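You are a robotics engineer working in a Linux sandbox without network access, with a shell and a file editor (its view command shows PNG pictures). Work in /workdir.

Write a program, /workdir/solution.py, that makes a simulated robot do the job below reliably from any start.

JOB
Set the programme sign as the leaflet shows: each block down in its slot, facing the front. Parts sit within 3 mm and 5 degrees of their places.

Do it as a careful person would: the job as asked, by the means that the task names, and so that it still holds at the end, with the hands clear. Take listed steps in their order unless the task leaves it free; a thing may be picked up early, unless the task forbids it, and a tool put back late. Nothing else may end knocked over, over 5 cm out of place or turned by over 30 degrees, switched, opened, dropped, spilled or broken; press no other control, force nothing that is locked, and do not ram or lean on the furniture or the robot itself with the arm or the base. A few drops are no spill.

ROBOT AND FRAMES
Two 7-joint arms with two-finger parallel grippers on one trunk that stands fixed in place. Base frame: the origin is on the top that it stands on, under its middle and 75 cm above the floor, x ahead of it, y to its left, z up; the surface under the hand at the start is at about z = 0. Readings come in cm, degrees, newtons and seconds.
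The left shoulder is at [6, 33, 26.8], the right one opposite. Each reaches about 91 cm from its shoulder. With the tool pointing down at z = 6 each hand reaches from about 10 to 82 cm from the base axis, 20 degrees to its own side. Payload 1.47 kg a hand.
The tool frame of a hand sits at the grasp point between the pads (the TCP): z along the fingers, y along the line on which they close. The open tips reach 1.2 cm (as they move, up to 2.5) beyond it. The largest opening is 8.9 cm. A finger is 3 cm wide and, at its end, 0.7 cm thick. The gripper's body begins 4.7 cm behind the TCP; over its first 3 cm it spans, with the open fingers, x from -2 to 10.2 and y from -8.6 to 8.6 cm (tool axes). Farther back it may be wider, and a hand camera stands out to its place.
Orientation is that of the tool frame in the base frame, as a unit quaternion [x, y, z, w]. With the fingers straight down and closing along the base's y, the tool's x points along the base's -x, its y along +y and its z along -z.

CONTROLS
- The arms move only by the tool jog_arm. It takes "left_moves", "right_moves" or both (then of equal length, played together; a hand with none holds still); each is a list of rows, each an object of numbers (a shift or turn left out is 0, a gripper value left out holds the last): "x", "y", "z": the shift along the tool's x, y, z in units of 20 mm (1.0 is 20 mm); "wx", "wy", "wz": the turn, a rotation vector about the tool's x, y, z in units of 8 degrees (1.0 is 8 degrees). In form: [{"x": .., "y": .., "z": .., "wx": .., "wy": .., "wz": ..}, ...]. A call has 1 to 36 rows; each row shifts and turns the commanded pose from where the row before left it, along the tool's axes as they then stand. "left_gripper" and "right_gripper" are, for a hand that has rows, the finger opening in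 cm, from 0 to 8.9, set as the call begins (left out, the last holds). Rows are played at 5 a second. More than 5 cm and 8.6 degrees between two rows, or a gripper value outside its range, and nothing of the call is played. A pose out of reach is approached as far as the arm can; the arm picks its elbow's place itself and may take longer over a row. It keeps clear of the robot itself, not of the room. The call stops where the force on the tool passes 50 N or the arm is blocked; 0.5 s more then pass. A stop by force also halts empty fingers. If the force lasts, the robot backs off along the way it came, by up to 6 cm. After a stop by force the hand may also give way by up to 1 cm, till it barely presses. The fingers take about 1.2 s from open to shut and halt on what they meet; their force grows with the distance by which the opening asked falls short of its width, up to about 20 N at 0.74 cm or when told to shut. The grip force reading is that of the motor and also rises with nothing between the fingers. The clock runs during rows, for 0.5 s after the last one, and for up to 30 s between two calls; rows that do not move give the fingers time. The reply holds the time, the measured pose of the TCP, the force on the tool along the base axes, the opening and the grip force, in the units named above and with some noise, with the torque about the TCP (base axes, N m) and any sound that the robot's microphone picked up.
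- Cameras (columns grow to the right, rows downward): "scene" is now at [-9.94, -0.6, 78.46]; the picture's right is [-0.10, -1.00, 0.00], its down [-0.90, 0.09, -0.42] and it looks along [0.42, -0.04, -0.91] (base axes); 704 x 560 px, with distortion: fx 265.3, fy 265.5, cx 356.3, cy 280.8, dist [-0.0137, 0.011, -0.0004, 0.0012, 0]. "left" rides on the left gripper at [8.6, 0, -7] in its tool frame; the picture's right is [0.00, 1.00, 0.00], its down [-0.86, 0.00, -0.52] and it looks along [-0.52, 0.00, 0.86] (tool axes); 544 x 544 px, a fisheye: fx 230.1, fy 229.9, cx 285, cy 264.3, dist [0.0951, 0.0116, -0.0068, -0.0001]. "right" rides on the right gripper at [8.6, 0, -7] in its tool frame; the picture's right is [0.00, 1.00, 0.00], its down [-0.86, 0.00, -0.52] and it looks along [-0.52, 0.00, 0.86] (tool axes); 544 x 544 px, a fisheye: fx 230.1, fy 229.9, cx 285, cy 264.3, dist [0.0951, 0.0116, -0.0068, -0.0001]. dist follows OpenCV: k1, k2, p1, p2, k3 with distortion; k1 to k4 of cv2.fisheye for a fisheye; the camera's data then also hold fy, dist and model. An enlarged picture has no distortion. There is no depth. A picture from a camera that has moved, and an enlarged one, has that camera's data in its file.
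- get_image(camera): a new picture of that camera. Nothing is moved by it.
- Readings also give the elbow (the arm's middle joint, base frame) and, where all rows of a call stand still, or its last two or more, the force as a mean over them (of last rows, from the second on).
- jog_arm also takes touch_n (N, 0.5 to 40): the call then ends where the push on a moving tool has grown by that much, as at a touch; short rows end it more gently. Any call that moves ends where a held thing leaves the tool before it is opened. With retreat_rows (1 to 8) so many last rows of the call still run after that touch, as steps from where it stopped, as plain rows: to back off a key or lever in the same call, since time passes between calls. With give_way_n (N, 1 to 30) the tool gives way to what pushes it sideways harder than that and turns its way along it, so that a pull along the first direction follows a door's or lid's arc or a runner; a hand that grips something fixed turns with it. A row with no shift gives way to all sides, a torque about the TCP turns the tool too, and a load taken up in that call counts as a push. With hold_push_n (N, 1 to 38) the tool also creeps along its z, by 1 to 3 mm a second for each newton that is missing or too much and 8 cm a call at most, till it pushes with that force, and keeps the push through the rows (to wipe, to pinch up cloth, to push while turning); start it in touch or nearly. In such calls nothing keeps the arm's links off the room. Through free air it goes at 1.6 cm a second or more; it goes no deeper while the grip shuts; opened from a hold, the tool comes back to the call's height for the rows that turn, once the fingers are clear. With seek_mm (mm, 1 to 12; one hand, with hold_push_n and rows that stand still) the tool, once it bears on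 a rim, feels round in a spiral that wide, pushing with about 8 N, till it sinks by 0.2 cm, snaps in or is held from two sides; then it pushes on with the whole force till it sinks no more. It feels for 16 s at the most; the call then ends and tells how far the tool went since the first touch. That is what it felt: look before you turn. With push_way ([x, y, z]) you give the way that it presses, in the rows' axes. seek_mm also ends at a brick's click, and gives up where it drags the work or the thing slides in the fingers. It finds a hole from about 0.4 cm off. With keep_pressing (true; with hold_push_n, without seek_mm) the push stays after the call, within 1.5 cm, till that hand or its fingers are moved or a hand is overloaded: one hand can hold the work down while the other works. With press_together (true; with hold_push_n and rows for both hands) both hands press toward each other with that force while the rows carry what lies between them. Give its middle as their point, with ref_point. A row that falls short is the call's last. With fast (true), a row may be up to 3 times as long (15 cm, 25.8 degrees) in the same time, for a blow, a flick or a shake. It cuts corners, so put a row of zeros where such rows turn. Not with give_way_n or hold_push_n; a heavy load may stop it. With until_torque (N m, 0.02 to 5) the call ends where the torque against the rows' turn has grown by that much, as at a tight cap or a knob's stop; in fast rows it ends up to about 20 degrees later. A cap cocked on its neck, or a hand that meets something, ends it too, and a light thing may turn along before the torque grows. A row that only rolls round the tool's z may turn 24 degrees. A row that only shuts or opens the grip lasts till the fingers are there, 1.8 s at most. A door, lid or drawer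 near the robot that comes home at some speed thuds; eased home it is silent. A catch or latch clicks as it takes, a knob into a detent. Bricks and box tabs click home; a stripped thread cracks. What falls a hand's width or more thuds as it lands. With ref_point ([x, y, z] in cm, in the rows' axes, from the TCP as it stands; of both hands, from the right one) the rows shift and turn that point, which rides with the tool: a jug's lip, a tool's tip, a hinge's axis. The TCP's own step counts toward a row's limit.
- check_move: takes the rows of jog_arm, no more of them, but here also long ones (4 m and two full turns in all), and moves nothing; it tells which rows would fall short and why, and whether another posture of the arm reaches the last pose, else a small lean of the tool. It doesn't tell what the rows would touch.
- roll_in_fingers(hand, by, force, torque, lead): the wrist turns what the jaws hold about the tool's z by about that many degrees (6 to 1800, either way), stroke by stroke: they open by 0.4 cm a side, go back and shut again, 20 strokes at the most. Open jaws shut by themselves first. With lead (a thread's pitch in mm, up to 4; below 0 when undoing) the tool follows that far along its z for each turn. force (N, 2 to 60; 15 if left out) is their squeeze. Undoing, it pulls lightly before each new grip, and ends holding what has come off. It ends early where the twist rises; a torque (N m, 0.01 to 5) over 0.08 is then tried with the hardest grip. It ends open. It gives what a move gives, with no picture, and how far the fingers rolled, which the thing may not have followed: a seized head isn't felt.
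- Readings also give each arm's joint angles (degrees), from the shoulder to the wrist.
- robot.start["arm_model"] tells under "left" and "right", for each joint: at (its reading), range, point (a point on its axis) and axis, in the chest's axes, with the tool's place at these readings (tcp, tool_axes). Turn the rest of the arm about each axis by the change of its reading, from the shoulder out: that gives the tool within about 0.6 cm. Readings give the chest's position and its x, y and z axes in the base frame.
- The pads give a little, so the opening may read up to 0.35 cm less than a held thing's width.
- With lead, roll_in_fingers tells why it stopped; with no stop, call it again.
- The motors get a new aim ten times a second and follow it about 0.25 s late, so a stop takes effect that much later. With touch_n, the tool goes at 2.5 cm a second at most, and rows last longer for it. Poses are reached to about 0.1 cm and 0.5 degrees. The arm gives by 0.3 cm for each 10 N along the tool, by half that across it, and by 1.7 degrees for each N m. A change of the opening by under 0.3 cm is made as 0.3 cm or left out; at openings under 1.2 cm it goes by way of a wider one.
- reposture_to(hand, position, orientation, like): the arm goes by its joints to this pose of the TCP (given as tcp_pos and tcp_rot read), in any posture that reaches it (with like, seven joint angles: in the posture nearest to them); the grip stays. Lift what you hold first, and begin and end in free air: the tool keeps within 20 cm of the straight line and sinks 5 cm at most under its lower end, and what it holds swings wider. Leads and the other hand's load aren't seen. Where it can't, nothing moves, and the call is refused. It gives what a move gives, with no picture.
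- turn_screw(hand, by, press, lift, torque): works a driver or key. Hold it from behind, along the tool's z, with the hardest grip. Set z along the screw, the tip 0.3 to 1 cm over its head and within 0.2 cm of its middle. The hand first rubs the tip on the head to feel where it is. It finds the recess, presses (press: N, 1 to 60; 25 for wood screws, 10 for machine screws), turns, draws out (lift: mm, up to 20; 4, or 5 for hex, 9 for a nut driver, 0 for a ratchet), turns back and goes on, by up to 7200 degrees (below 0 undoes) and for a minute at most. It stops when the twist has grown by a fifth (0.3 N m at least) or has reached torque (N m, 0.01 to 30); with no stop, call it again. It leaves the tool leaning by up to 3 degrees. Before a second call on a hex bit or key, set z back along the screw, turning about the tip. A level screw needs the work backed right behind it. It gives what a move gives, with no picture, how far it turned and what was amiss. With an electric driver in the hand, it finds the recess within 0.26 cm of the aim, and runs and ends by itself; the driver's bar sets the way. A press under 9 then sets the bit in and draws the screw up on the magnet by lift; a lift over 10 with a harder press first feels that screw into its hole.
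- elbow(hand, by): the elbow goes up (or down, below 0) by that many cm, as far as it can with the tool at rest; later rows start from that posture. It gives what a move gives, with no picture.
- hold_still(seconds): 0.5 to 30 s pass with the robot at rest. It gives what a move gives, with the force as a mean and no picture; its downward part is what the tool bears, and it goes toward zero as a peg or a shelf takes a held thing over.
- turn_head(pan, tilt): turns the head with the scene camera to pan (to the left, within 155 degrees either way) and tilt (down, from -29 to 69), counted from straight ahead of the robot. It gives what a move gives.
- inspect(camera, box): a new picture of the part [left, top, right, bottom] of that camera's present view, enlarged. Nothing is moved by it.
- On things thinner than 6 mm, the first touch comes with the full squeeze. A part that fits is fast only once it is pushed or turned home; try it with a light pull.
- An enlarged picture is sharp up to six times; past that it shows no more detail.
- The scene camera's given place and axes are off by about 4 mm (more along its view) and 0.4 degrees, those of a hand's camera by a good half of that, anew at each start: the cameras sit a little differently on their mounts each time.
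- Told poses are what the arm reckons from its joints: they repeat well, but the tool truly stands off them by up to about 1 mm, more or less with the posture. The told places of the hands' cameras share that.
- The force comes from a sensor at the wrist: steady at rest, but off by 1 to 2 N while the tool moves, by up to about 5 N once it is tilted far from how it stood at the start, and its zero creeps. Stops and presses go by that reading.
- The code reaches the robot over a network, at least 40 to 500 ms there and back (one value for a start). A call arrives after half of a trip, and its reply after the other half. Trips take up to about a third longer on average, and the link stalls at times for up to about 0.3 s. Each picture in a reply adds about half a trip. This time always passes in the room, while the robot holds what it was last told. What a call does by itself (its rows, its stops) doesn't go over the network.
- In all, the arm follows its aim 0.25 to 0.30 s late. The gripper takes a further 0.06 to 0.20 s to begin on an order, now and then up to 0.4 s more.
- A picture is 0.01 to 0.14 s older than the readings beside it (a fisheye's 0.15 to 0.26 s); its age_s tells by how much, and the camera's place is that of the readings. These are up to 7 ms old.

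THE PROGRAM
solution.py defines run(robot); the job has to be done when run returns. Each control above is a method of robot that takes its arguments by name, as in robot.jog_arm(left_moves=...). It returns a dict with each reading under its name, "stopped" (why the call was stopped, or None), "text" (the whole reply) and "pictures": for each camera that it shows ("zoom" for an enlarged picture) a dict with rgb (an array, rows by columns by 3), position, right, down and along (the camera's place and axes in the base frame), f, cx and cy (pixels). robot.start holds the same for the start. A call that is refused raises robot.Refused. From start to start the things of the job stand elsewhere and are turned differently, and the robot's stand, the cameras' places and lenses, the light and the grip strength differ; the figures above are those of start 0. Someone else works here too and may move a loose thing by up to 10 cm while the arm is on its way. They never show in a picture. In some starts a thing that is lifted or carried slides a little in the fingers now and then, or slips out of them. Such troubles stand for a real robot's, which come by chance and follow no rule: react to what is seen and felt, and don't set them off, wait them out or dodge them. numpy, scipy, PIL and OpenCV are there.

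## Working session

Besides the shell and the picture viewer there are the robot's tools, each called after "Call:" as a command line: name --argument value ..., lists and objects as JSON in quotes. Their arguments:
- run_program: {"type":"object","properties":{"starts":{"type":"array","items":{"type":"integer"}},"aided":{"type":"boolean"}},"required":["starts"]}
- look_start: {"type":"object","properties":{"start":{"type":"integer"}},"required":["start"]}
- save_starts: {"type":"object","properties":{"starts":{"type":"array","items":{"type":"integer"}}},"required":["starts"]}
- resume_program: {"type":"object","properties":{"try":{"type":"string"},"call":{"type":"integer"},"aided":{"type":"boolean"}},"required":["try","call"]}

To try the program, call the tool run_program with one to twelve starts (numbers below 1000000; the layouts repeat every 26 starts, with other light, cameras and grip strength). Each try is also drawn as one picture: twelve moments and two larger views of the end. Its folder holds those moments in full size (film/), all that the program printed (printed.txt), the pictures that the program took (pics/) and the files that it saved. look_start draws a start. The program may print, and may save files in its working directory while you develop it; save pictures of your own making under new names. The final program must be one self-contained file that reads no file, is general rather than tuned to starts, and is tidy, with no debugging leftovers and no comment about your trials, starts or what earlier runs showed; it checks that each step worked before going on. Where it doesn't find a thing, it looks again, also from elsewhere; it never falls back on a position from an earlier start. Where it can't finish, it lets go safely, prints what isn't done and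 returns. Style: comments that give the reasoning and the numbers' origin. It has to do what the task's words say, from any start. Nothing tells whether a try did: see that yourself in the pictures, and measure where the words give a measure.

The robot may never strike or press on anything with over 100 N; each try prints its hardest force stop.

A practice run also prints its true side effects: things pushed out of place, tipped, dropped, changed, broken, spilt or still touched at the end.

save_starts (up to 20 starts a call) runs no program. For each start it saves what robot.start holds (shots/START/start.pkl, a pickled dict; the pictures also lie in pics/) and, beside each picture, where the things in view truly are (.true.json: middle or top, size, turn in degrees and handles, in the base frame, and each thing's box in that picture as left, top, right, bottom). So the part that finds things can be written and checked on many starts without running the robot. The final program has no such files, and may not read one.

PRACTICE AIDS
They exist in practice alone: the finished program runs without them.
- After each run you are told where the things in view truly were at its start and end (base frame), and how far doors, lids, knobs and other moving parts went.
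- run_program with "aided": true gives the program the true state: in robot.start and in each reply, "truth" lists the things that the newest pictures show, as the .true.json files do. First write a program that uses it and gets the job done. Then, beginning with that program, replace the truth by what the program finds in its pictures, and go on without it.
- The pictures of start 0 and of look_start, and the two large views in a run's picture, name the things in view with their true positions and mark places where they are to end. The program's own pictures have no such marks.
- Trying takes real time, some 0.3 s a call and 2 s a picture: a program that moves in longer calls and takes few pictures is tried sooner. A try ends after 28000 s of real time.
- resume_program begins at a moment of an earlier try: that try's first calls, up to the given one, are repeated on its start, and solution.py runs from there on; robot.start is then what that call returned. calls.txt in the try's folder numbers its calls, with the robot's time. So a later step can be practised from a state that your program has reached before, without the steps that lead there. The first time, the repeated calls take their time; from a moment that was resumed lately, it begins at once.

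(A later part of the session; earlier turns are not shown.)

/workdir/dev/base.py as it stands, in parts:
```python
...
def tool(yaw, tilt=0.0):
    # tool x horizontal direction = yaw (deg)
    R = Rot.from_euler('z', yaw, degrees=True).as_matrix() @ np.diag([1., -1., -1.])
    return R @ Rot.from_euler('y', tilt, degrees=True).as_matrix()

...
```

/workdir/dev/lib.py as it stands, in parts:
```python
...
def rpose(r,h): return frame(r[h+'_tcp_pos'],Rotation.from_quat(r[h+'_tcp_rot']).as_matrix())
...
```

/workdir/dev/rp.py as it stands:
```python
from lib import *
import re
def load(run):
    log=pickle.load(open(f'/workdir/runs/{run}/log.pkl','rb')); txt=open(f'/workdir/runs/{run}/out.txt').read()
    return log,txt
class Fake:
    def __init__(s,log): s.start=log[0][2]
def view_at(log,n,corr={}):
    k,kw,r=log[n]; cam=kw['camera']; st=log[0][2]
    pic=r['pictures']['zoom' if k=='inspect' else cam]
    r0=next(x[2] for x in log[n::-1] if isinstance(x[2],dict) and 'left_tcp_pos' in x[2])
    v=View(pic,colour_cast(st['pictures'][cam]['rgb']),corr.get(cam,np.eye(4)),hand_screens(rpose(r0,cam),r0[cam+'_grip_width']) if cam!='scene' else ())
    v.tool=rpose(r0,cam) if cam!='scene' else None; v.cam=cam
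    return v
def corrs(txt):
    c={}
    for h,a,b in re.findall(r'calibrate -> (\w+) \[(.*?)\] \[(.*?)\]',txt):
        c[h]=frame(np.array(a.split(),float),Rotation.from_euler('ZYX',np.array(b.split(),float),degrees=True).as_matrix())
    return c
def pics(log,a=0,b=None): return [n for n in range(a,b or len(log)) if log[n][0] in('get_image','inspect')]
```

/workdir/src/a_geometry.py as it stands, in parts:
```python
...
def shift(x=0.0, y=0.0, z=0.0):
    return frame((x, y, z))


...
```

```bash
cd /workdir && grep -v " chk " runs/013_start1/out.txt | cut -c1-260 | head -120; ls runs/013_start1 runs/013_start1/film
```

```text
   stand [23.64  0.31  0.47] [-99.4  -0.2  -0.2] q1.00
   stand [23.45  0.81  0.52] [-99.7  -0.    0.3] q0.97
   stand [23.64  0.62  0.59] [-99.6  -0.    0.4] q0.93
   stand [23.73  0.78  0.54] [-99.7   0.1   0.2] q0.97
   stand [23.56  0.95  0.58] [-99.6   0.1  -0.1] q0.95
#30 t40 calibrate -> left [-0.13 -0.3   0.48] [-0.  -0.  -0.1] stand [23.57  0.79  0.  ] [-99.7   0.    0. ]
   stand [23.52  0.35  0.23] [-99.5  -0.1  -0.3] q0.97
   stand [23.88  0.73  0.27] [-99.5  -0.3  -0.1] q0.94
   stand [23.45  1.04  0.28] [-99.6  -0.1   0.2] q1.00
   stand [23.11  0.67  0.3 ] [-99.5   0.2  -0.1] q0.97
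#56 t73 calibrate -> right [0.19 0.16 0.41] [-0.1 -0.2 -0. ] stand [23.49  0.7   0.  ] [-99.5   0.    0. ]
   stand [23.64  0.32  0.47] [-99.4  -0.2  -0.2] q1.00
#62 t78 survey -> [23.49  0.7   0.  ] [-99.5   0.    0. ] filled 0 spots 24: : K T ? S T 0 ? L E 1 : 0 A A 9 0 1 ? 3
#62 t78 survey -> [23.49  0.7   0.  ] [-99.5   0.    0. ] filled 0 spots 24: : K T ? S T 0 ? L E 1 : 0 A A 9 0 1 ? 3
#66 t86 plan -> (0, 0) T@[20.82 25.1   3.2 ] [-89.4  -0.1   0.1]P q0.85 ('left', 'w1.2', '[0.  0.  2.2] [180.   -0.1   0. ]', 'SLOT')
#70 t92 feel -> err [-0.06  0.04 -0.  ]
#72 t96 pick -> T@[21.04 25.24  3.2 ] [-89.  -0.  -0.]P q0.85 w1.20 | true letter t block [20.8, 25.1, 3.2] yaw -89.0 tilt 0
   stand [23.5   0.66 -0.02] [-99.8  -0.    0.3] q0.98
#76 t100 find_held -> d [-0.28  0.03  0.1 ] [ 0.2   1.22 -0.05] q0.82 | true letter t block [24.5, 4.9, 10.4] yaw -99.0 tilt 0 exp [24.51  5.03 10.36] [-99.3  -0.3  -0.1]
#79 t105 feel -> err [ 0.03  0.05 -0.07]
   #81 jog {'touch_n': 4.0} stopped in row 3 (left hand): the force on the tool changed by as much as was asked; the commanded pose now lies on the row's line, as far along as the tool got [23.11, 14.66, 7.09] [-0.1, 0.8, 1.2] 1.2 {'stopped in row 3 (left hand
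#81 t108 feel -> err [ 0.    0.02 -1.21]
   #82 jog {'hold_push_n': 8, 'seek_mm': 4, 'push_way': [-0.0, -0.0, 0.9999999999999999]} stopped in row 3 (left hand): it sank and bears again, or is held from two sides; the commanded pose is now the measured one [23.0, 14.75, 6.04] [1.0, 0.4, 0.6] 1.2 {'the
#86 t116 check_seated -> [ 0.09 -0.05 -0.15] [ 0.2 -0.2  0.1] q1.00
#91 t121 plan -> (0, 1) E@[28.3 33.8  3.2] [-90.2  -0.   -0. ]P q0.96 ('left', 'w1.2', '[ 0.  -0.   2.2] [180.  -0.   0.]', 'SLOT')
#95 t127 feel -> err [-0.06 -0.03 -0.04]
#97 t131 pick -> E@[28.37 34.01  3.2 ] [-90.   0.  -0.]P q0.96 w1.20 | true letter e block [28.4, 33.8, 3.2] yaw -90.0 tilt 0
   stand [23.58  0.84 -0.05] [-99.7   0.2   0.3] q0.98
#101 t135 find_held -> d [-0.25  0.05  0.18] [ 0.33  1.39 -0.11] q0.79 | true letter e block [24.4, 4.7, 10.4] yaw -100.0 tilt 1 exp [24.47  4.99 10.38] [-100.1   -0.3    0. ]
#104 t140 feel -> err [ 0.08 -0.03 -0.13]
   #106 jog {'touch_n': 4.0} stopped in row 3 (left hand): the force on the tool changed by as much as was asked; the commanded pose now lies on the row's line, as far along as the tool got [22.64, 11.81, 7.12] [-0.2, 0.7, 1.0] 1.2 {'stopped in row 3 (left han
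#106 t143 feel -> err [-0.03  0.01 -1.2 ]
   #107 jog {'hold_push_n': 8, 'seek_mm': 4, 'push_way': [-0.007165906131030854, -0.0008142165816107088, 0.9999739930821596]} stopped in row 3 (left hand): it sank and bears again, or is held from two sides; the commanded pose is now the measured one [22.54, 1
#111 t151 check_seated -> [-0.02 -0.16  0.03] [ 0.5  0.5 -1.8] q1.00
#117 t158 plan -> (0, 2) A@[ 19.98 -24.36   3.2 ] [-88.6   0.1  -0. ]P q1.00 ('right', 'w1.2', '[-0.   0.   2.2] [180.    0.1   0. ]', 'SLOT')
#121 t165 feel -> err [ 0.06  0.18 -0.04]
   #122 extra {'right hand out of reach, approached as far as the arm can': 'row 1 (row 1: joint 2, 4 at its end (1 is at the shoulder); short by 0.4 cm and 0.0 degrees)'}
#123 t168 pick -> A@[ 20.12 -24.39   3.2 ] [-87.9   0.1   0. ]P q1.00 w1.20 | true letter a block [20.2, -24.4, 3.3] yaw -88.0 tilt 1
   stand [23.54  0.68  0.03] [-99.6  -0.    0.1] q0.88
#127 t172 find_held -> d [-0.16  0.07  0.13] [ 0.26  1.28 -0.1 ] q0.82 | true letter a block [24.6, 5.2, 10.2] yaw -100.0 tilt 1 exp [24.59  5.23 10.18] [-99.7  -0.3  -0.2]
#130 t177 feel -> err [ 0.01 -0.03 -0.03]
   #132 jog {'touch_n': 4.0} stopped in row 4 (right hand): the force on the tool changed by as much as was asked; the commanded pose now lies on the row's line, as far along as the tool got [22.08, 8.78, 7.08] [0.2, -0.7, 1.1] 1.2 {'stopped in row 4 (right ha
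#132 t180 feel -> err [ 0.06 -0.01 -1.11]
   #133 jog {'hold_push_n': 8, 'seek_mm': 4, 'push_way': [-0.0012926644295167713, 0.0015267847673704283, 0.9999979989714712]} stopped in row 3 (right hand): it sank and bears again, or is held from two sides; the commanded pose is now the measured one [22.03, 
#137 t187 check_seated -> [ 0.03 -0.01 -0.07] [-0.3 -0.2  0. ] q1.00
#142 t193 plan -> (0, 5) 1@[ 34.95 -23.84   3.2 ] [-88.7  -0.   -0. ]P q1.00 ('right', 'w1.2', '[ 0.  -0.   2.2] [180.  -0.   0.]', 'SLOT')
#146 t199 feel -> err [ 0.06  0.   -0.01]
#148 t202 pick -> 1@[ 35.22 -23.85   3.2 ] [-88.2  -0.   -0.1]P q1.00 w1.20 | true number one block [35.2, -23.9, 3.2] yaw -88.0 tilt 0
   stand [24.56  6.72 -0.02] [-99.5  -0.1   0.1] q0.92
   stand [23.55  0.71  0.  ] [-99.5  -0.1   0.1] q0.96
   stand [23.54  0.69 -0.01] [-99.5  -0.1   0. ] q0.98
#158 t214 find_held -> d [-0.05  0.08  0.2 ] [ 0.25  1.5  -0.12] q0.96 | true number one block [23.5, -0.7, 10.3] yaw -99.0 tilt 0 exp [23.45 -0.76 10.32] [-99.3  -0.2   0.1]
#161 t219 feel -> err [ 0.03 -0.07 -0.03]
   #163 jog {'touch_n': 4.0} stopped in row 3 (right hand): the force on the tool changed by as much as was asked; the commanded pose now lies on the row's line, as far along as the tool got [20.55, -0.33, 7.13] [-0.1, -1.3, 0.6] 1.2 {'stopped in row 3 (right 
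#163 t221 feel -> err [-0.04 -0.01 -1.22]
   #164 jog {'hold_push_n': 8, 'seek_mm': 4, 'push_way': [-0.0, -0.0, 1.0000000000000002]} stopped in row 3 (right hand): it sank and bears again, or is held from two sides; the commanded pose is now the measured one [20.5, -0.43, 6.12] [-0.5, -0.9, 1.2] 1.2 {
#168 t229 check_seated -> [ 0.09  0.01 -0.12] [ 0.4 -0.6 -0.4] q1.00
#173 t233 plan -> (0, 6) 1@[ 35.38 -35.46   3.2 ] [-88.3   0.1   0. ]P q1.00 ('right', 'w1.2', '[-0.   0.   2.2] [180.    0.1   0. ]', 'SLOT')
#177 t239 feel -> err [-0.02  0.03  0.05]
#179 t242 pick -> 1@[ 35.58 -35.42   3.2 ] [-88.9   0.1   0.1]P q1.00 w1.20 | true number one block [35.6, -35.5, 3.2] yaw -89.0 tilt 1
   stand [24.05  3.66 -0.01] [-99.5  -0.2   0.1] q0.93
   stand [23.53  0.7   0.  ] [-99.5  -0.1   0.1] q0.94
   stand [24.06  3.71 -0.02] [-99.5  -0.2   0.1] q0.93
   stand [24.54  6.72 -0.01] [-99.5  -0.    0.1] q0.82
   #194 jog {'touch_n': 4.0} stopped in row 7 (right hand): the force on the tool changed by as much as was asked; the commanded pose now lies on the row's line, as far along as the tool got [14.06, 3.01, 4.54] [-0.3, -0.7, 0.9] 1.2 {'stopped in row 7 (right h
#194 t267 feel -> err [-0.03  0.01 -0.99]
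#196 t270 set_down -> 1@[14.   3.   2.3] [0. 0. 0.]F q1.00
#202 t278 plan -> (0, 6) 1@[14.   3.   2.3] [0. 0. 0.]F q1.00 ('left', 'w1.2', '[0.  0.  2.2] [180.   0.   0.]', 'SLOT')
#206 t284 feel -> err [ 0.04  0.03 -0.04]
#208 t288 pick -> 1@[14.32  3.11  2.3 ] [ 0.   0.1 -0. ]F q1.00 w1.20 | true number one block [14.2, 3.1, 2.3] yaw 0.0 tilt 1
   stand [23.85  2.24  0.02] [-99.7   0.1   0.3] q0.75
   stand [23.8   2.06  0.02] [-99.7   0.1   0.2] q0.72
#216 t302 find_held -> d [-0.04  0.02  0.18] [ 0.28  1.22 -0.11] q0.93 | true number one block [23.3, -2.3, 10.3] yaw -99.0 tilt 0 exp [23.29 -2.36 10.3 ] [-99.7   0.2   0.1]
   #219 jog {'touch_n': 4.0} stopped in row 6 (left hand): the force on the tool changed by as much as was asked; the commanded pose now lies on the row's line, as far along as the tool got [20.32, -2.0, 10.63] [0.3, 0.4, 0.9] 1.2 {'stopped in row 6 (left hand
#219 t306 feel -> err [-0.05  0.04 -2.97]
   #220 jog {'touch_n': 4.0} stopped in row 2 (left hand): the force on the tool changed by as much as was asked; the commanded pose now lies on the row's line, as far along as the tool got [20.34, -2.03, 10.63] [0.4, 0.0, 0.5] 1.2 {'stopped in row 2 (left han
#220 t307 feel -> err [-0.09  0.06 -4.77]
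   #221 jog {'hold_push_n': 8, 'seek_mm': 4, 'push_way': [0.012564990467731317, -0.002480590380510561, 0.999917980479354]} None [20.37, -2.08, 10.62] [0.6, 1.3, 7.4] 1.2 {'the left tool went since the first touch': [0.0, 0.0, 0.0]}
   stand [24.11  3.75 -0.01] [-99.7   0.    0.3] q0.92
#225 t328 find_held -> d [-0.04  0.04  0.18] [ 0.26  1.13 -0.09] q0.96 | true number one block [23.2, -2.3, 10.0] yaw -99.0 tilt 1 exp [23.19 -2.33  9.94] [-99.2  -0.2  -0. ]
   #228 jog {'touch_n': 4.0} stopped in row 5 (left hand): the force on the tool changed by as much as was asked; the commanded pose now lies on the row's line, as far along as the tool got [20.56, -0.33, 10.63] [0.5, 0.5, 1.4] 1.2 {'stopped in row 5 (left han
#228 t332 feel -> err [-0.09 -0.02 -2.99]
   #229 jog {'touch_n': 4.0} stopped in row 2 (left hand): the force on the tool changed by as much as was asked; the commanded pose now lies on the row's line, as far along as the tool got [20.59, -0.29, 10.63] [0.8, 0.3, 1.4] 1.2 {'stopped in row 2 (left han
#229 t333 feel -> err [-0.06  0.   -4.79]
   #230 jog {'hold_push_n': 8, 'seek_mm': 4, 'push_way': [0.006697335272965937, -0.0048143975699898554, 0.9999659830595636]} None [20.63, -0.48, 10.61] [0.2, -1.3, 7.7] 1.2 {'the left tool went since the first touch': [-0.01, -0.1, 0.0]}
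   stand [23.59  0.76 -0.01] [-99.7   0.1   0.2] q0.96
   #237 jog {'touch_n': 4.0} stopped in row 7 (left hand): the force on the tool changed by as much as was asked; the commanded pose now lies on the row's line, as far along as the tool got [12.44, -6.53, 4.47] [0.5, 0.2, 1.1] 1.2 {'stopped in row 7 (left hand
#237 t367 feel -> err [ 0.03 -0.03 -1.01]
#239 t370 set_down -> 1@[12.5 -6.5  2.3] [0. 0. 0.]F q1.00
#245 t378 plan -> (0, 6) 1@[12.5 -6.5  2.3] [0. 0. 0.]F q1.00 ('right', 'w1.2', '[0.  0.  2.2] [180.   0.   0.]', 'SLOT')
#249 t384 feel -> err [ 0.04 -0.03  0.05]
#251 t388 pick -> 1@[12.41 -6.45  2.3 ] [0.  0.1 0. ]F q1.00 w1.20 | true number one block [12.4, -6.4, 2.3] yaw 0.0 tilt 0
   stand [24.04  3.7   0.01] [-99.5  -0.1   0.1] q0.93
   stand [23.52  0.7  -0.01] [-99.5  -0.1   0.1] q0.98
   stand [24.02  3.69 -0.02] [-99.5  -0.2  -0. ] q0.93
   stand [24.56  6.69 -0.01] [-99.5  -0.2   0.1] q0.82
   #266 jog {'touch_n': 4.0} stopped in row 6 (right hand): the force on the tool changed by as much as was asked; the commanded pose now lies on the row's line, as far along as the tool got [13.91, 2.95, 4.76] [-0.1, -0.4, 1.3] 1.2 {'stopped in row 6 (right h
#266 t412 feel -> err [ 0.03 -0.05 -1.22]
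#268 t415 set_down -> 1@[14.   3.   2.3] [0. 0. 0.]F q1.00
#274 t424 plan -> (0, 6) 1@[14.   3.   2.3] [0. 0. 0.]F q1.00 ('left', 'w1.2', '[0.  0.  2.2] [180.   0.   0.]', 'SLOT')
#278 t430 feel -> err [-0.01 -0.05 -0.02]
#280 t433 pick -> 1@[13.99  3.04  2.3 ] [-0.4  0.1 -0. ]F q1.00 w1.20 | true number one block [13.9, 3.0, 2.3] yaw 0.0 tilt 0
   stand [23.79  2.06 -0.03] [-99.7   0.2   0.2] q0.77
   stand [23.77  1.88  0.02] [-99.7   0.1   0.3] q0.69
#288 t448 find_held -> d [-0.06  0.04  0.16] [ 0.21  1.05 -0.09] q0.89 | true number one block [23.2, -2.5, 10.4] yaw -99.0 tilt 0 exp [23.19 -2.54 10.35] [-99.5   0.3   0.2]
   #291 jog {'touch_n': 4.0} stopped in row 6 (left hand): the force on the tool changed by as much as was asked; the commanded pose now lies on the row's line, as far along as the tool got [20.37, -2.16, 10.72] [0.6, 0.3, 1.0] 1.2 {'stopped in row 6 (left han
#291 t451 feel -> err [ 0.01  0.12 -2.99]
   #292 jog {'touch_n': 4.0} stopped in row 2 (left hand): the force on the tool changed by as much as was asked; the commanded pose now lies on the row's line, as far along as the tool got [20.35, -2.16, 10.72] [0.7, 0.2, 1.0] 1.2 {'stopped in row 2 (left han
#292 t452 feel -> err [-0.01  0.1  -4.79]
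   #293 jog {'hold_push_n': 8, 'seek_mm': 4, 'push_way': [0.014093227349062931, -0.0011902725724190835, 0.9998999770947544]} None [20.37, -2.22, 10.66] [0.1, 1.4, 9.0] 1.2 {'the left tool went since the first touch': [0.01, 0.02, -0.01]}
   stand [24.1   3.75  0.  ] [-99.7   0.    0.2] q0.93
#297 t473 find_held -> d [-0.12  0.05  0.15] [ 0.23  1.19 -0.09] q0.93 | true number one block [23.1, -2.6, 10.0] yaw -100.0 tilt 1 exp [23.15 -2.56  9.91] [-100.2    0.1   -0.3]
   #300 jog {'touch_n': 4.0} stopped in row 5 (left hand): the force on the tool changed by as much as was asked; the commanded pose now lies on the row's line, as far along as the tool got [20.53, -0.34, 10.69] [0.6, 0.4, 1.1] 1.2 {'stopped in row 5 (left han
#300 t477 feel -> err [-0.07 -0.04 -2.97]
   #301 jog {'touch_n': 4.0} stopped in row 2 (left hand): the force on the tool changed by as much as was asked; the commanded pose now lies on the row's line, as far along as the tool got [20.58, -0.37, 10.69] [0.6, 0.7, 1.1] 1.2 {'stopped in row 2 (left han
#301 t478 feel -> err [-0.11  0.01 -4.77]
   #302 jog {'hold_push_n': 8, 'seek_mm': 4, 'push_way': [0.011274784871863348, -0.0009522352020949164, 0.9999359841880944]} None [20.67, -0.41, 10.66] [0.0, -0.3, 8.3] 1.2 {'the left tool went since the first touch': [0.07, -0.01, 0.0]}
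   stand [24.3   4.9   0.01] [-99.7   0.1   0.2] q0.65
#306 t499 find_held -> d [-0.07  0.03  0.2 ] [ 0.23  1.16 -0.09] q0.93 | true number one block [23.4, -0.7, 10.0] yaw -100.0 tilt 1 exp [23.48 -0.66  9.97] [-100.6   -0.    -0.2]
   #309 jog {'touch_n': 4.0} stopped in row 5 (left hand): the force on the tool changed by as much as was asked; the commanded pose now lies on the row's line, as far along as the tool got [20.85, 0.86, 10.67] [0.7, 0.2, 1.5] 1.2 {'stopped in row 5 (left hand
runs/013_start1:
calls.txt
film
film.png
log.pkl
out.txt
pics
printed.txt
solution.py

runs/013_start1/film:
00_0s.png
01_51s.png
02_100s.png
03_161s.png
04_265s.png
05_441s.png
06_736s.png
07_898s.png
08_1073s.png
09_1206s.png
10_1394s.png
11_1639s.png
```

View /workdir/start0/pics/000_scene.png

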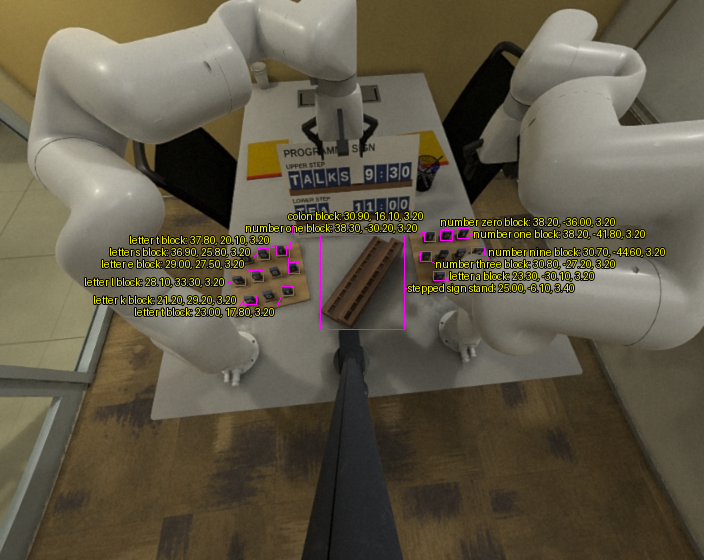

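```bash
cd /workdir && grep -v " chk " runs/013_start1/out.txt | sed 's/stopped in row [0-9]* ([a-z]* hand): the force on the tool changed by as much as was asked; the commanded pose now lies on the row.s line, as far along as the tool got/TOUCH/; s/{.stopped in.*//' | cut -c1-200 | awk '/^#49[0-9]/{f=1} f{print; n++} n>42{exit}'; echo ...; grep  "" runs/013_start1/out.txt | tail -32 | cut -c1-250
```

```text
#490 t800 feel -> err [ 0.04  0.   -0.  ]
#492 t803 pick -> L@[28.31 39.77  3.2 ] [-90.  -0.  -0.]P q1.00 w1.20 | true letter l block [28.3, 39.6, 3.2] yaw -90.0 tilt 0
   stand [23.46  0.94 -0.07] [-99.6   0.2   0.2] q1.00
#496 t808 find_held -> d [-0.22  0.    0.82] [ 0.29  1.45 -0.09] q0.82 | true letter l block [24.2, 4.9, 13.0] yaw -99.0 tilt 0 exp [24.3   5.12 13.61] [-99.4  -0.    0. ]
#499 t814 feel -> err [-0.02 -0.01  0.  ]
   #500 jog {'touch_n': 4.0} TOUCH [27.86, 7.79, 10.72] [1.1, -0.2, 1.2] 1.2 
#500 t815 feel -> err [-0.05  0.01 -0.85]
   #501 jog {'hold_push_n': 8, 'seek_mm': 4, 'push_way': [0.00152842490212279, 0.0012903587197240832, 0.9999979994438455]} stopped in row 3 (left hand): it sank and bears again, or is held from two si
   stand [23.47  0.93 -0.05] [-99.6   0.2   0.3] q0.98
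#505 t826 find_held -> d [-0.21  0.05  0.81] [ 0.29  1.49 -0.09] q0.82 | true letter l block [24.4, 5.1, 13.1] yaw -100.0 tilt 0 exp [24.43  5.33 13.7 ] [-99.7   0.1   0.1]
#508 t831 feel -> err [ 0.03 -0.01  0.06]
   #510 jog {'touch_n': 4.0} TOUCH [27.85, 7.79, 11.69] [1.0, 0.3, 0.3] 1.2 
#510 t833 feel -> err [-0.04 -0.   -1.8 ]
   #511 jog {'hold_push_n': 8, 'seek_mm': 4, 'push_way': [-0.0, -0.0, 0.9999999999999999]} stopped in row 3 (left hand): it sank and bears again, or is held from two sides; the commanded pose is now t
   stand [23.48  0.93 -0.07] [-99.6   0.2   0.2] q0.98
#515 t844 find_held -> d [-0.22  0.04  0.84] [ 0.25  1.61 -0.1 ] q0.79 | true letter l block [24.4, 5.1, 13.1] yaw -99.0 tilt 0 exp [24.46  5.31 13.71] [-99.5   0.1  -0.2]
#518 t849 feel -> err [ 0.   -0.05 -0.01]
   #520 jog {'touch_n': 4.0} TOUCH [27.87, 7.77, 10.71] [0.6, 0.3, 1.6] 1.2 
#520 t852 feel -> err [-0.06  0.   -0.85]
   #521 jog {'hold_push_n': 8, 'seek_mm': 4, 'push_way': [0.0012903587197240832, -0.00152842490212279, 0.9999979994438455]} stopped in row 3 (left hand): it sank and bears again, or is held from two s
   stand [23.49  0.92 -0.04] [-99.6   0.3   0.2] q0.98
#525 t862 find_held -> d [-0.23  0.05  0.78] [ 0.31  1.42 -0.09] q0.82 | true letter l block [24.4, 5.1, 13.1] yaw -100.0 tilt 0 exp [24.42  5.33 13.71] [-99.7   0.2   0.3]
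#528 t867 feel -> err [ 0.01 -0.02 -0.08]
   #530 jog {'touch_n': 4.0} TOUCH [27.93, 7.79, 10.71] [0.5, 0.4, 1.5] 1.2 
#530 t870 feel -> err [-0.02  0.05 -0.81]
   #531 jog {'hold_push_n': 8, 'seek_mm': 4, 'push_way': [0.0017664840166205541, 0.004109125900496736, 0.9999899972592489]} stopped in row 3 (left hand): it sank and bears again, or is held from two s
   #535 jog {'touch_n': 4.0} TOUCH [39.06, 7.03, 5.18] [0.8, 0.2, 1.2] 1.2 
#535 t889 feel -> err [-0.01 -0.   -1.69]
!!! SURPRISE the block did not come down as it was held
   stand [23.46  0.71 -0.05] [-99.5  -0.1   0.2] q1.00
#544 t898 survey -> [23.49  0.92  0.  ] [-99.6   0.    0. ] filled 10 spots 22: : K S ? 0 ? _@[39.15  7.28  2.3 ] [28.7  0.   0. ]F q0.51 9 ? 3
#544 t898 examine _@[39.15  7.28  2.3 ] [28.7  0.   0. ]F q0.51
#548 t906 view_from -> [39.15  7.28  2.3 ] az -61 ('left', '[46.48  4.4  13.29] [ -96.    -0.1 -179.8]')
#554 t916 view_from -> [39.15  7.28  2.3 ] az 119 ('left', '[31.88 10.26 13.26] [ 83.5   0.2 180. ]')
#555 t916 examine -> L@[39.09  7.15  2.35] [31.3  0.4  0.7]F q0.92 | true letter l block [39.1, 7.0, 2.3] yaw 30.0 tilt 0
#560 t924 plan -> (1, 2) L@[39.09  7.15  2.35] [31.3  0.4  0.7]F q0.92 ('left', 'w1.2', '[-0.01  0.    2.21] [-180.     0.4    0. ]', 'SLOT')
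#564 t931 feel -> err [0.05 0.01 0.05]
#566 t934 pick -> L@[39.08  7.18  2.34] [30.8  0.3  0.6]F q0.92 w1.20 | true letter l block [39.0, 7.1, 2.3] yaw 31.0 tilt 0
   stand [23.48  0.89 -0.06] [-99.6   0.2   0.2] q0.98
#571 t944 find_held -> d [-0.09  0.05  0.22] [ 0.29  1.04 -0.12] q0.93 | true letter l block [24.4, 5.3, 13.8] yaw -100.0 tilt 1 exp [24.37  5.29 13.8 ] [-99.8  -0.1   0.1]
#574 t949 feel -> err [ 0.04 -0.   -0.06]
   #576 jog {'touch_n': 4.0} TOUCH [27.97, 7.79, 11.19] [1.1, -0.3, 0.7] 1.2 
#576 t951 feel -> err [-0.09  0.1  -1.24]
...
   #1008 chk left hand would fall short: row 2 (row 2: joint 2, 4 at its end (1 is at the shoulder); short by 2.0 cm and 0.0 degrees; another posture of the arm reaches the last pose)
#1012 t1572 plan -> (1, 3) K@[20.92 37.13  3.2 ] [-90.    0.1  -0.1]P q0.96 ('left', 'w1.2', '[0.25 0.   2.5 ] [180.   15.1   0. ]', 'SLOT')
   #1016 extra {'left hand out of reach, approached as far as the arm can': "row 1 (row 1: the arm would meet the robot's body; short by 0.3 cm and 0.0 degrees)"}
#1016 t1577 feel -> err [-0.83 -0.   -2.94]
!!! SURPRISE the fingers met something above the block
   stand [23.48  0.89 -0.  ] [-99.6  -0.    0. ] q0.99
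#1022 t1582 survey -> [23.48  0.89  0.  ] [-99.6   0.    0. ] filled 11 spots 26: : K ? S 0 ? 3 ? 9
   #1023 chk left hand would fall short: row 1 (row 1: joint 2, 4 at its end (1 is at the shoulder); short by 1.1 cm and 3.0 degrees; another posture of the arm reaches the last pose)
   #1025 chk left hand would fall short: row 2 (row 2: joint 2, 4 at its end (1 is at the shoulder); short by 2.0 cm and 0.0 degrees; another posture of the arm reaches the last pose)
   #1026 chk left hand would fall short: row 1 (row 1: joint 2, 4 at its end (1 is at the shoulder); short by 1.4 cm and 12.0 degrees; another posture of the arm reaches the last pose)
   #1028 chk left hand would fall short: row 2 (row 2: joint 2, 4 at its end (1 is at the shoulder); short by 2.0 cm and 0.0 degrees; another posture of the arm reaches the last pose)
   #1029 chk left hand would fall short: row 1 (row 1: joint 2, 4 at its end (1 is at the shoulder); short by 1.4 cm and 12.0 degrees; another posture of the arm reaches the last pose)
   #1031 chk left hand would fall short: row 2 (row 2: joint 2, 4 at its end (1 is at the shoulder); short by 2.5 cm and 0.0 degrees; another posture of the arm reaches the last pose)
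   #1032 chk left hand would fall short: row 1 (row 1: the arm would meet the robot's body; short by 6.8 cm and 59.0 degrees; another posture of the arm reaches the last pose)
   #1034 chk left hand would fall short: row 2 (row 2: joint 2, 4 at its end (1 is at the shoulder); short by 2.5 cm and 0.0 degrees; another posture of the arm reaches the last pose)
   #1035 chk left hand would fall short: row 1 (row 1: joint 2, 4 at its end (1 is at the shoulder); short by 3.7 cm and 32.0 degrees; another posture of the arm reaches the last pose)
   #1037 chk left hand would fall short: row 2 (row 2: joint 2, 4 at its end (1 is at the shoulder); short by 2.0 cm and 0.0 degrees; another posture of the arm reaches the last pose)
   #1038 chk left hand would fall short: row 1 (row 1: the arm would meet the robot's body; short by 9.6 cm and 86.0 degrees; another posture of the arm reaches the last pose)
   #1040 chk left hand would fall short: row 2 (row 2: joint 2, 4 at its end (1 is at the shoulder); short by 2.0 cm and 0.0 degrees; another posture of the arm reaches the last pose)
   #1041 chk left hand would fall short: row 1 (row 1: joint 2, 4 at its end (1 is at the shoulder); short by 1.5 cm and 12.0 degrees; another posture of the arm reaches the last pose)
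   #1043 chk left hand would fall short: row 2 (row 2: joint 2, 4 at its end (1 is at the shoulder); short by 2.5 cm and 0.0 degrees; another posture of the arm reaches the last pose)
   #1044 chk left hand would fall short: row 1 (row 1: the arm would meet the robot's body; short by 6.8 cm and 59.0 degrees; another posture of the arm reaches the last pose)
   #1046 chk left hand would fall short: row 2 (row 2: joint 2, 4 at its end (1 is at the shoulder); short by 2.6 cm and 0.0 degrees; another posture of the arm reaches the last pose)
   #1047 chk left hand would fall short: row 1 (row 1: joint 2, 4 at its end (1 is at the shoulder); short by 3.4 cm and 29.0 degrees; another posture of the arm reaches the last pose)
   #1049 chk left hand would fall short: row 2 (row 2: joint 2, 4 at its end (1 is at the shoulder); short by 2.0 cm and 0.0 degrees; another posture of the arm reaches the last pose)
   #1050 chk left hand would fall short: row 1 (row 1: the arm would meet the robot's body; short by 9.6 cm and 85.0 degrees; another posture of the arm reaches the last pose)
   #1052 chk left hand would fall short: row 2 (row 2: joint 2, 4 at its end (1 is at the shoulder); short by 2.0 cm and 0.0 degrees; another posture of the arm reaches the last pose)
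#1056 t1634 plan -> (1, 3) K@[20.92 37.13  3.2 ] [-89.9   0.   -0.1]P q0.96 ('left', 'w1.2', '[0.25 0.   2.5 ] [180.  15.   0.]', 'SLOT')
   #1060 extra {'left hand out of reach, approached as far as the arm can': "row 2 (row 2: the arm would meet the robot's body; short by 0.5 cm and 0.0 degrees)"}
#1060 t1639 feel -> err [-0.79  0.   -2.89]
!!! SURPRISE the fingers met something above the block
calls 1060 real 778 truth [('stepped sign stand', [23.4, 0.7, 3.4], -99.0, 0)]
```

```bash
cd /workdir/dev && cat > v1.py <<'E'
from rp import *
log,txt=load('013_start1'); st=log[0][2]
m=st['arm_model']
for h in ('left',):
    print(type(m[h]), m[h] if not isinstance(m[h],dict) else list(m[h].keys()))
    for k,v in m[h].items(): print(k,v)
print([k for k in st])
for n in range(1009,1017):
    k,kw,r=log[n]; print(n,k,{a:b for a,b in kw.items() if 'moves' not in a}, r.get('left_tcp_pos'), r.get('left_joint angles'), r.get('left_elbow'))
for n in range(117,124):
    k,kw,r=log[n]; print(n,k,{a:b for a,b in kw.items() if 'moves' not in a}, r.get('right_tcp_pos'), r.get('right_joint angles'), r.get('right_elbow'))
E
python3 v1.py
```

```text
<class 'dict'> ['at', 'range', 'point', 'axis', 'slides', 'tcp', 'tool_axes']
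at [26.26, 3.9, 10.78, 98.53, -1.11, 77.59, -142.78]
range [[-175.0, 175.0], [-116.0, 118.0], [-175.0, 175.0], [-3.0, 181.0], [-175.0, 175.0], [-95.0, 178.0], [-175.0, 175.0]]
point [[6.0, 33.0, 0.0], [6.0, 33.0, 0.0], [7.78, 32.12, 29.24], [11.96, 28.96, 28.89], [40.0, 7.82, 29.13], [40.0, 7.82, 29.13], [46.1, 3.26, 19.43]]
axis [[0.0, 0.0, -1.0], [0.4424, 0.8968, 0.0], [-0.0609, 0.0301, -0.9977], [0.602, 0.7984, -0.0127], [-0.7783, 0.5903, 0.214], [0.6054, 0.7959, 0.0062], [-0.0045, -0.0043, 1.0]]
slides [False, False, False, False, False, False, False]
tcp [46.17, 3.33, 4.45]
tool_axes [[-1.0, 0.0006, -0.0045], [0.0006, 1.0, 0.0043], [0.0045, 0.0043, -1.0]]
['stopped', 'text', 't', 'left_tcp_pos', 'left_tcp_rot', 'left_wrist_force', 'left_moment', 'left_grip_width', 'left_grasp_force', 'left_joint angles', 'left_elbow', 'right_tcp_pos', 'right_tcp_rot', 'right_wrist_force', 'right_moment', 'right_grip_width', 'right_grasp_force', 'right_joint angles', 'right_elbow', 'chest position', 'chest axes', 'head pan, tilt', 'truth', 'pictures', 'arm_model']
1009 check_move {} None None None
1010 reposture_to {'hand': 'left', 'position': [29.22890378083326, 39.03473521712347, 24.0], 'orientation': [0.707052363071658, 0.7071611951138045, 0.0, 0.0], 'like': [-14.56317252000503, -48.400000000000006, 0.0, 154.2, 0.0, 72.0, 75.44564597369754]} [29.27, 39.03, 24.03] [-16.1, -49.1, 1.3, 153.9, 0.9, 75.1, 74.5] [-11.9, 27.71, 49.91]
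1011 check_move {} None None None
1012 check_move {} None None None
1013 jog_arm {'left_gripper': np.float64(2.8)} [20.83, 36.83, 11.28] [-22.8, -63.3, -13.8, 179.7, 1.3, 70.2, 61.4] [-16.51, 24.91, 44.5]
1014 inspect {'camera': 'left', 'box': [227, 176, 349, 299]} None None None
1015 jog_arm {} [20.82, 36.67, 8.84] [-48.1, -60.8, 23.0, 181.0, 33.5, 71.6, 37.8] [-8.01, 14.39, 45.3]
1016 jog_arm {'touch_n': 4.0} [20.8, 36.66, 8.76] [-48.0, -60.5, 23.1, 181.1, 33.6, 71.3, 37.8] [-7.91, 14.4, 45.39]
117 check_move {} None None None
118 jog_arm {'right_gripper': np.float64(2.8)} [19.9, -24.33, 11.04] [56.6, -76.3, -33.8, 180.7, -33.6, 75.9, -34.5] [-6.71, -57.49, 37.99]
119 inspect {'camera': 'right', 'box': [229, 209, 337, 317]} None None None
120 jog_arm {} [20.12, -24.34, 8.61] [70.3, -88.4, -57.6, 181.1, -57.8, 87.8, -20.8] [0.31, -62.01, 30.42]
121 jog_arm {'touch_n': 4.0} [20.29, -24.33, 5.44] [76.4, -115.9, -84.4, 181.3, -83.6, 115.5, -14.0] [4.8, -60.09, 14.53]
122 jog_arm {} [20.29, -24.34, 5.44] [76.4, -115.8, -84.4, 181.3, -83.6, 115.5, -14.0] [4.8, -60.09, 14.53]
123 jog_arm {'right_gripper': 0.0} [20.25, -24.34, 5.43] [76.4, -115.8, -84.5, 181.3, -83.5, 115.5, -14.0] [4.8, -60.09, 14.53]
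```

```bash
cd /workdir && grep -E " chk |plan ->" runs/013_start1/out.txt | sed 's/ hand would fall short//; s/(1 is at the shoulder)//g; s/another posture of the arm reaches the last pose/AP/' | awk '/plan ->/{c=0; print; next} {if(c++<4) print}' | cut -c1-170 | head -50
```

```text
   #25 chk left: row 1 (row 1: the arm would meet the robot's body; short by 0.5 cm and 9.0 degrees; AP)
#66 t86 plan -> (0, 0) T@[20.82 25.1   3.2 ] [-89.4  -0.1   0.1]P q0.85 ('left', 'w1.2', '[0.  0.  2.2] [180.   -0.1   0. ]', 'SLOT')
#91 t121 plan -> (0, 1) E@[28.3 33.8  3.2] [-90.2  -0.   -0. ]P q0.96 ('left', 'w1.2', '[ 0.  -0.   2.2] [180.  -0.   0.]', 'SLOT')
#117 t158 plan -> (0, 2) A@[ 19.98 -24.36   3.2 ] [-88.6   0.1  -0. ]P q1.00 ('right', 'w1.2', '[-0.   0.   2.2] [180.    0.1   0. ]', 'SLOT')
#142 t193 plan -> (0, 5) 1@[ 34.95 -23.84   3.2 ] [-88.7  -0.   -0. ]P q1.00 ('right', 'w1.2', '[ 0.  -0.   2.2] [180.  -0.   0.]', 'SLOT')
#173 t233 plan -> (0, 6) 1@[ 35.38 -35.46   3.2 ] [-88.3   0.1   0. ]P q1.00 ('right', 'w1.2', '[-0.   0.   2.2] [180.    0.1   0. ]', 'SLOT')
#202 t278 plan -> (0, 6) 1@[14.   3.   2.3] [0. 0. 0.]F q1.00 ('left', 'w1.2', '[0.  0.  2.2] [180.   0.   0.]', 'SLOT')
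#245 t378 plan -> (0, 6) 1@[12.5 -6.5  2.3] [0. 0. 0.]F q1.00 ('right', 'w1.2', '[0.  0.  2.2] [180.   0.   0.]', 'SLOT')
#274 t424 plan -> (0, 6) 1@[14.   3.   2.3] [0. 0. 0.]F q1.00 ('left', 'w1.2', '[0.  0.  2.2] [180.   0.   0.]', 'SLOT')
#322 t540 plan -> (0, 6) 1@[14.   3.   2.3] [0. 0. 0.]F q1.00 ('left', 'w1.2', '[0.  0.  2.2] [180.   0.   0.]', 'SLOT')
#352 t603 plan -> (0, 7) :@[ 20.36 -35.96   3.2 ] [-86.1   0.   -0. ]P q0.85 ('right', 'w1.2', '[ 0.65 -0.    2.5 ] [180. -15.   0.]', 'SLOT')
#376 t634 plan -> (0, 8) 0@[ 27.78 -32.8    3.2 ] [-88.3   0.1   0. ]P q1.00 ('right', 'w1.2', '[-0.   0.   2.2] [180.    0.1   0. ]', 'SLOT')
#401 t672 plan -> (0, 9) 0@[ 35.16 -29.64   3.2 ] [-88.6   0.   -0. ]P q1.00 ('right', 'w1.2', '[-0.   0.   2.2] [180.   0.   0.]', 'SLOT')
#426 t705 plan -> (1, 0) T@[35.84 25.16  3.2 ] [-89.4   0.1  -0. ]P q1.00 ('left', 'w1.2', '[-0.   0.   2.2] [180.    0.1   0. ]', 'SLOT')
   #452 chk right: row 12, 13, 14 (row 12: joint 1 at its end ; short by 4.9 cm and 1.0 degrees; AP)
   #456 chk right: row 11, 12, 13, 14 (row 11: joint 1, 7 at its end ; short by 1.8 cm and 0.0 degrees; AP)
   #457 chk right: row 1 (row 1: the arm would meet the robot's body; short by 5.1 cm and 44.0 degrees; no clear posture reaches the last pose from here; it does with the
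#460 t748 plan -> (1, 1) A@[ 20.18 -30.15   3.2 ] [-88.9   0.   -0. ]P q1.00 ('right', 'w1.2', '[1.25 0.   2.62] [ 0. 30. -0.]', 'SLOT')
#486 t794 plan -> (1, 2) L@[28.31 39.62  3.2 ] [-90.  -0.  -0.]P q1.00 ('left', 'w1.2', '[0.  0.  2.2] [180.  -0.   0.]', 'SLOT')
   #556 chk left: row 1 (row 1: the arm would meet the robot's body; short by 2.5 cm and 28.0 degrees; AP)
#560 t924 plan -> (1, 2) L@[39.09  7.15  2.35] [31.3  0.4  0.7]F q0.92 ('left', 'w1.2', '[-0.01  0.    2.21] [-180.     0.4    0. ]', 'SLOT')
   #582 chk left: row 1 (row 1: joint 2, 4 at its end ; short by 4.3 cm and 1.0 degrees; AP)
   #585 chk left: row 2 (row 2: joint 2, 4 at its end ; short by 2.0 cm and 0.0 degrees; AP)
   #586 chk left: row 1 (row 1: joint 2, 4 at its end ; short by 1.4 cm and 12.0 degrees; AP)
   #588 chk left: row 2 (row 2: joint 2, 4 at its end ; short by 2.4 cm and 0.0 degrees; AP)
#616 t1009 plan -> (1, 3) K@[20.93 36.96  3.2 ] [-90.1  -0.   -0. ]P q0.96 ('left', 'w1.2', '[0.25 0.   2.5 ] [180.  15.   0.]', 'SLOT')
   #627 chk left: row 1 (row 1: joint 2, 4 at its end ; short by 1.1 cm and 3.0 degrees; AP)
   #629 chk left: row 2 (row 2: joint 2, 4 at its end ; short by 2.0 cm and 0.0 degrees; AP)
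   #630 chk left: row 1 (row 1: the arm would meet the robot's body; short by 6.4 cm and 56.0 degrees; AP)
   #632 chk left: row 2 (row 2: joint 2, 4 at its end ; short by 2.4 cm and 0.0 degrees; AP)
#660 t1071 plan -> (1, 3) K@[20.94 36.99  3.2 ] [-89.9  -0.   -0. ]P q0.96 ('left', 'w1.2', '[0.25 0.   2.5 ] [180.  15.   0.]', 'SLOT')
   #671 chk left: row 1 (row 1: joint 2, 4 at its end ; short by 1.1 cm and 3.0 degrees; AP)
   #673 chk left: row 2 (row 2: joint 2, 4 at its end ; short by 2.4 cm and 0.0 degrees; AP)
   #674 chk left: row 1 (row 1: the arm would meet the robot's body; short by 6.4 cm and 56.0 degrees; AP)
   #676 chk left: row 2 (row 2: joint 2, 4 at its end ; short by 2.4 cm and 0.0 degrees; AP)
#704 t1133 plan -> (1, 3) K@[20.93 37.03  3.2 ] [-89.8  -0.   -0. ]P q0.96 ('left', 'w1.2', '[0.25 0.   2.5 ] [180.  15.   0.]', 'SLOT')
   #715 chk left: row 1 (row 1: joint 2, 4 at its end ; short by 1.1 cm and 3.0 degrees; AP)
   #717 chk left: row 2 (row 2: joint 2, 4 at its end ; short by 2.0 cm and 0.0 degrees; AP)
   #718 chk left: row 1 (row 1: the arm would meet the robot's body; short by 6.4 cm and 56.0 degrees; AP)
   #720 chk left: row 2 (row 2: joint 2, 4 at its end ; short by 2.0 cm and 0.0 degrees; AP)
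#748 t1196 plan -> (1, 3) K@[20.93 37.06  3.2 ] [-90.2   0.   -0.1]P q0.96 ('left', 'w1.2', '[ 0.25 -0.    2.5 ] [180.  15.   0.]', 'SLOT')
   #759 chk left: row 1 (row 1: joint 2, 4 at its end ; short by 1.1 cm and 3.0 degrees; AP)
   #761 chk left: row 2 (row 2: joint 2, 4 at its end ; short by 2.0 cm and 0.0 degrees; AP)
   #762 chk left: row 1 (row 1: the arm would meet the robot's body; short by 6.5 cm and 57.0 degrees; AP)
   #764 chk left: row 2 (row 2: joint 2, 4 at its end ; short by 2.0 cm and 0.0 degrees; AP)
#792 t1258 plan -> (1, 3) K@[20.92 37.08  3.2 ] [-89.9   0.   -0.1]P q0.96 ('left', 'w1.2', '[0.25 0.   2.5 ] [180.  15.   0.]', 'SLOT')
   #803 chk left: row 1 (row 1: joint 2, 4 at its end ; short by 1.1 cm and 3.0 degrees; AP)
   #805 chk left: row 2 (row 2: joint 2, 4 at its end ; short by 2.4 cm and 0.0 degrees; AP)
   #806 chk left: row 1 (row 1: the arm would meet the robot's body; short by 6.4 cm and 56.0 degrees; AP)
   #808 chk left: row 2 (row 2: joint 2, 4 at its end ; short by 2.0 cm and 0.0 degrees; AP)
```

```bash
cd /workdir/dev && cat > v2.py <<'E'
from rp import *
log,txt=load('013_start1')
def sw(tool,side):
    P=(tool@shift(z=-24.7))[:3,3]-(6,33*side,26.8); a=P@tool[:3,2]
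    return np.hypot(a,norm(P-a*tool[:3,2])-7.6)
for n in list(range(62,84))+list(range(345,362))+list(range(448,472)):
    k,kw,r=log[n]
    if k not in('jog_arm','reposture_to'): continue
    h=kw.get('hand') or ('left' if 'left_moves' in kw else 'right')
    print(n,k[:3],h[0],np.round(r[h+'_tcp_pos']),np.round(r[h+'_joint angles']),np.round(r[h+'_elbow']),'%.1f'%sw(rpose(r,h),1 if h=='left' else -1))
print(log[5][2]['text'][:900]) if log[5][0]=='jog_arm' else print([l[0] for l in log[:12]])
E
python3 v2.py
```

```text
64 rep l [27. 22. 24.] [ 26. -49.   2. 154.   1.  75. 117.] [-11.  41.  50.] 27.4
67 jog l [21. 25. 11.] [ 49. -73. -29. 181. -29.  72. 140.] [-10.  55.  40.] 12.7
69 jog l [21. 25.  9.] [ 63. -80. -53. 181. -53.  80. 155.] [-3. 60. 35.] 11.4
70 jog l [21. 25.  5.] [  73. -108.  -82.  181.  -81.  108.  165.] [ 3. 61. 18.] 9.9
71 jog l [21. 25.  5.] [  72. -108.  -82.  181.  -81.  108.  164.] [ 3. 61. 18.] 9.8
72 jog l [21. 25.  5.] [  73. -108.  -82.  181.  -81.  108.  164.] [ 3. 61. 18.] 9.9
74 jog l [25.  5. 13.] [124. -41. -66. 150. -44.  58. 171.] [20. 45. 50.] 27.9
78 jog l [23. 15. 13.] [ 94. -54. -50. 165. -43.  64. 161.] [11. 54. 47.] 20.3
79 jog l [23. 15.  8.] [ 95. -45. -58. 168. -49.  52. 162.] [12. 51. 49.] 18.4
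80 jog l [23. 15.  8.] [ 95. -45. -58. 168. -50.  52. 162.] [12. 51. 50.] 18.3
81 jog l [23. 15.  7.] [ 96. -44. -60. 168. -51.  50. 163.] [12. 51. 50.] 18.2
82 jog l [23. 15.  6.] [ 96. -40. -61. 169. -52.  46. 163.] [12. 50. 51.] 17.7
83 jog l [23. 15.  6.] [ 96. -40. -61. 169. -52.  46. 163.] [12. 50. 51.] 17.7
345 jog l [20. -3. 12.] [ 31.  -7.  38. 142.   7.  44. 143.] [ 5. 30. 56.] 32.9
347 jog l [17.  3. 24.] [ 36. -35.  28. 143.  17.  70. 133.] [-6. 39. 53.] 32.6
348 rep l [46. 47. 29.] [ 70. -44. -66. 115. -39.  87.  -2.] [ 4. 52. 49.] 44.0
350 rep r [ 29. -39.  24.] [ -12.  -49.   -1.  154.   -1.   75. -106.] [-12. -29.  50.] 27.3
353 jog r [ 20. -36.  11.] [ -19.  -65.  -17.  180.   -2.   72. -119.] [-17. -26.  44.] 14.1
355 jog r [ 21. -37.   9.] [  -3.  -69.  -45.  181.  -30.   71. -100.] [-20. -35.  41.] 12.7
356 jog r [ 21. -37.   6.] [  8. -78. -72. 181. -57.  76. -87.] [-21. -42.  35.] 11.2
357 jog r [ 21. -37.   6.] [  9. -77. -72. 181. -56.  76. -86.] [-21. -42.  35.] 11.3
358 jog r [ 21. -37.   6.] [  9. -77. -72. 181. -56.  76. -87.] [-21. -42.  35.] 11.4
360 jog r [22. -7. 13.] [ 81. -39. -33. 169. -25.  34. -10.] [  7. -48.  52.] 19.1
448 rep l [46. 47. 29.] [ 70. -44. -66. 115. -39.  87.  -2.] [ 4. 52. 49.] 44.2
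450 rep r [ 30. -29.  24.] [ 11. -49.  -1. 154.  -1.  75. -80.] [-12. -37.  50.] 27.3
454 rep r [ 30. -29.  24.] [  8. -49.   1. 154.   1.  75.  98.] [-12. -36.  50.] 27.4
461 jog r [ 20. -31.  11.] [-10. -67. -35. 181.  -5.  75.  69.] [-19. -32.  42.] 13.5
463 jog r [ 20. -32.   9.] [  6. -78. -67. 181. -37.  77.  88.] [-22. -41.  35.] 12.4
464 jog r [ 20. -32.   6.] [  9. -81. -85. 181. -55.  78.  93.] [-22. -43.  32.] 11.3
465 jog r [ 20. -32.   6.] [  9. -81. -85. 181. -55.  78.  93.] [-22. -43.  32.] 11.3
466 jog r [ 20. -32.   6.] [  9. -81. -85. 181. -55.  78.  93.] [-22. -43.  32.] 11.3
468 jog r [25. 10. 16.] [114. -11. -51. 149.   2.  10. 160.] [ 11. -34.  56.] 29.8
['start', 'jog_arm', 'reposture_to', 'reposture_to', 'get_image', 'inspect', 'inspect', 'jog_arm', 'check_move', 'reposture_to', 'check_move', 'jog_arm']
```

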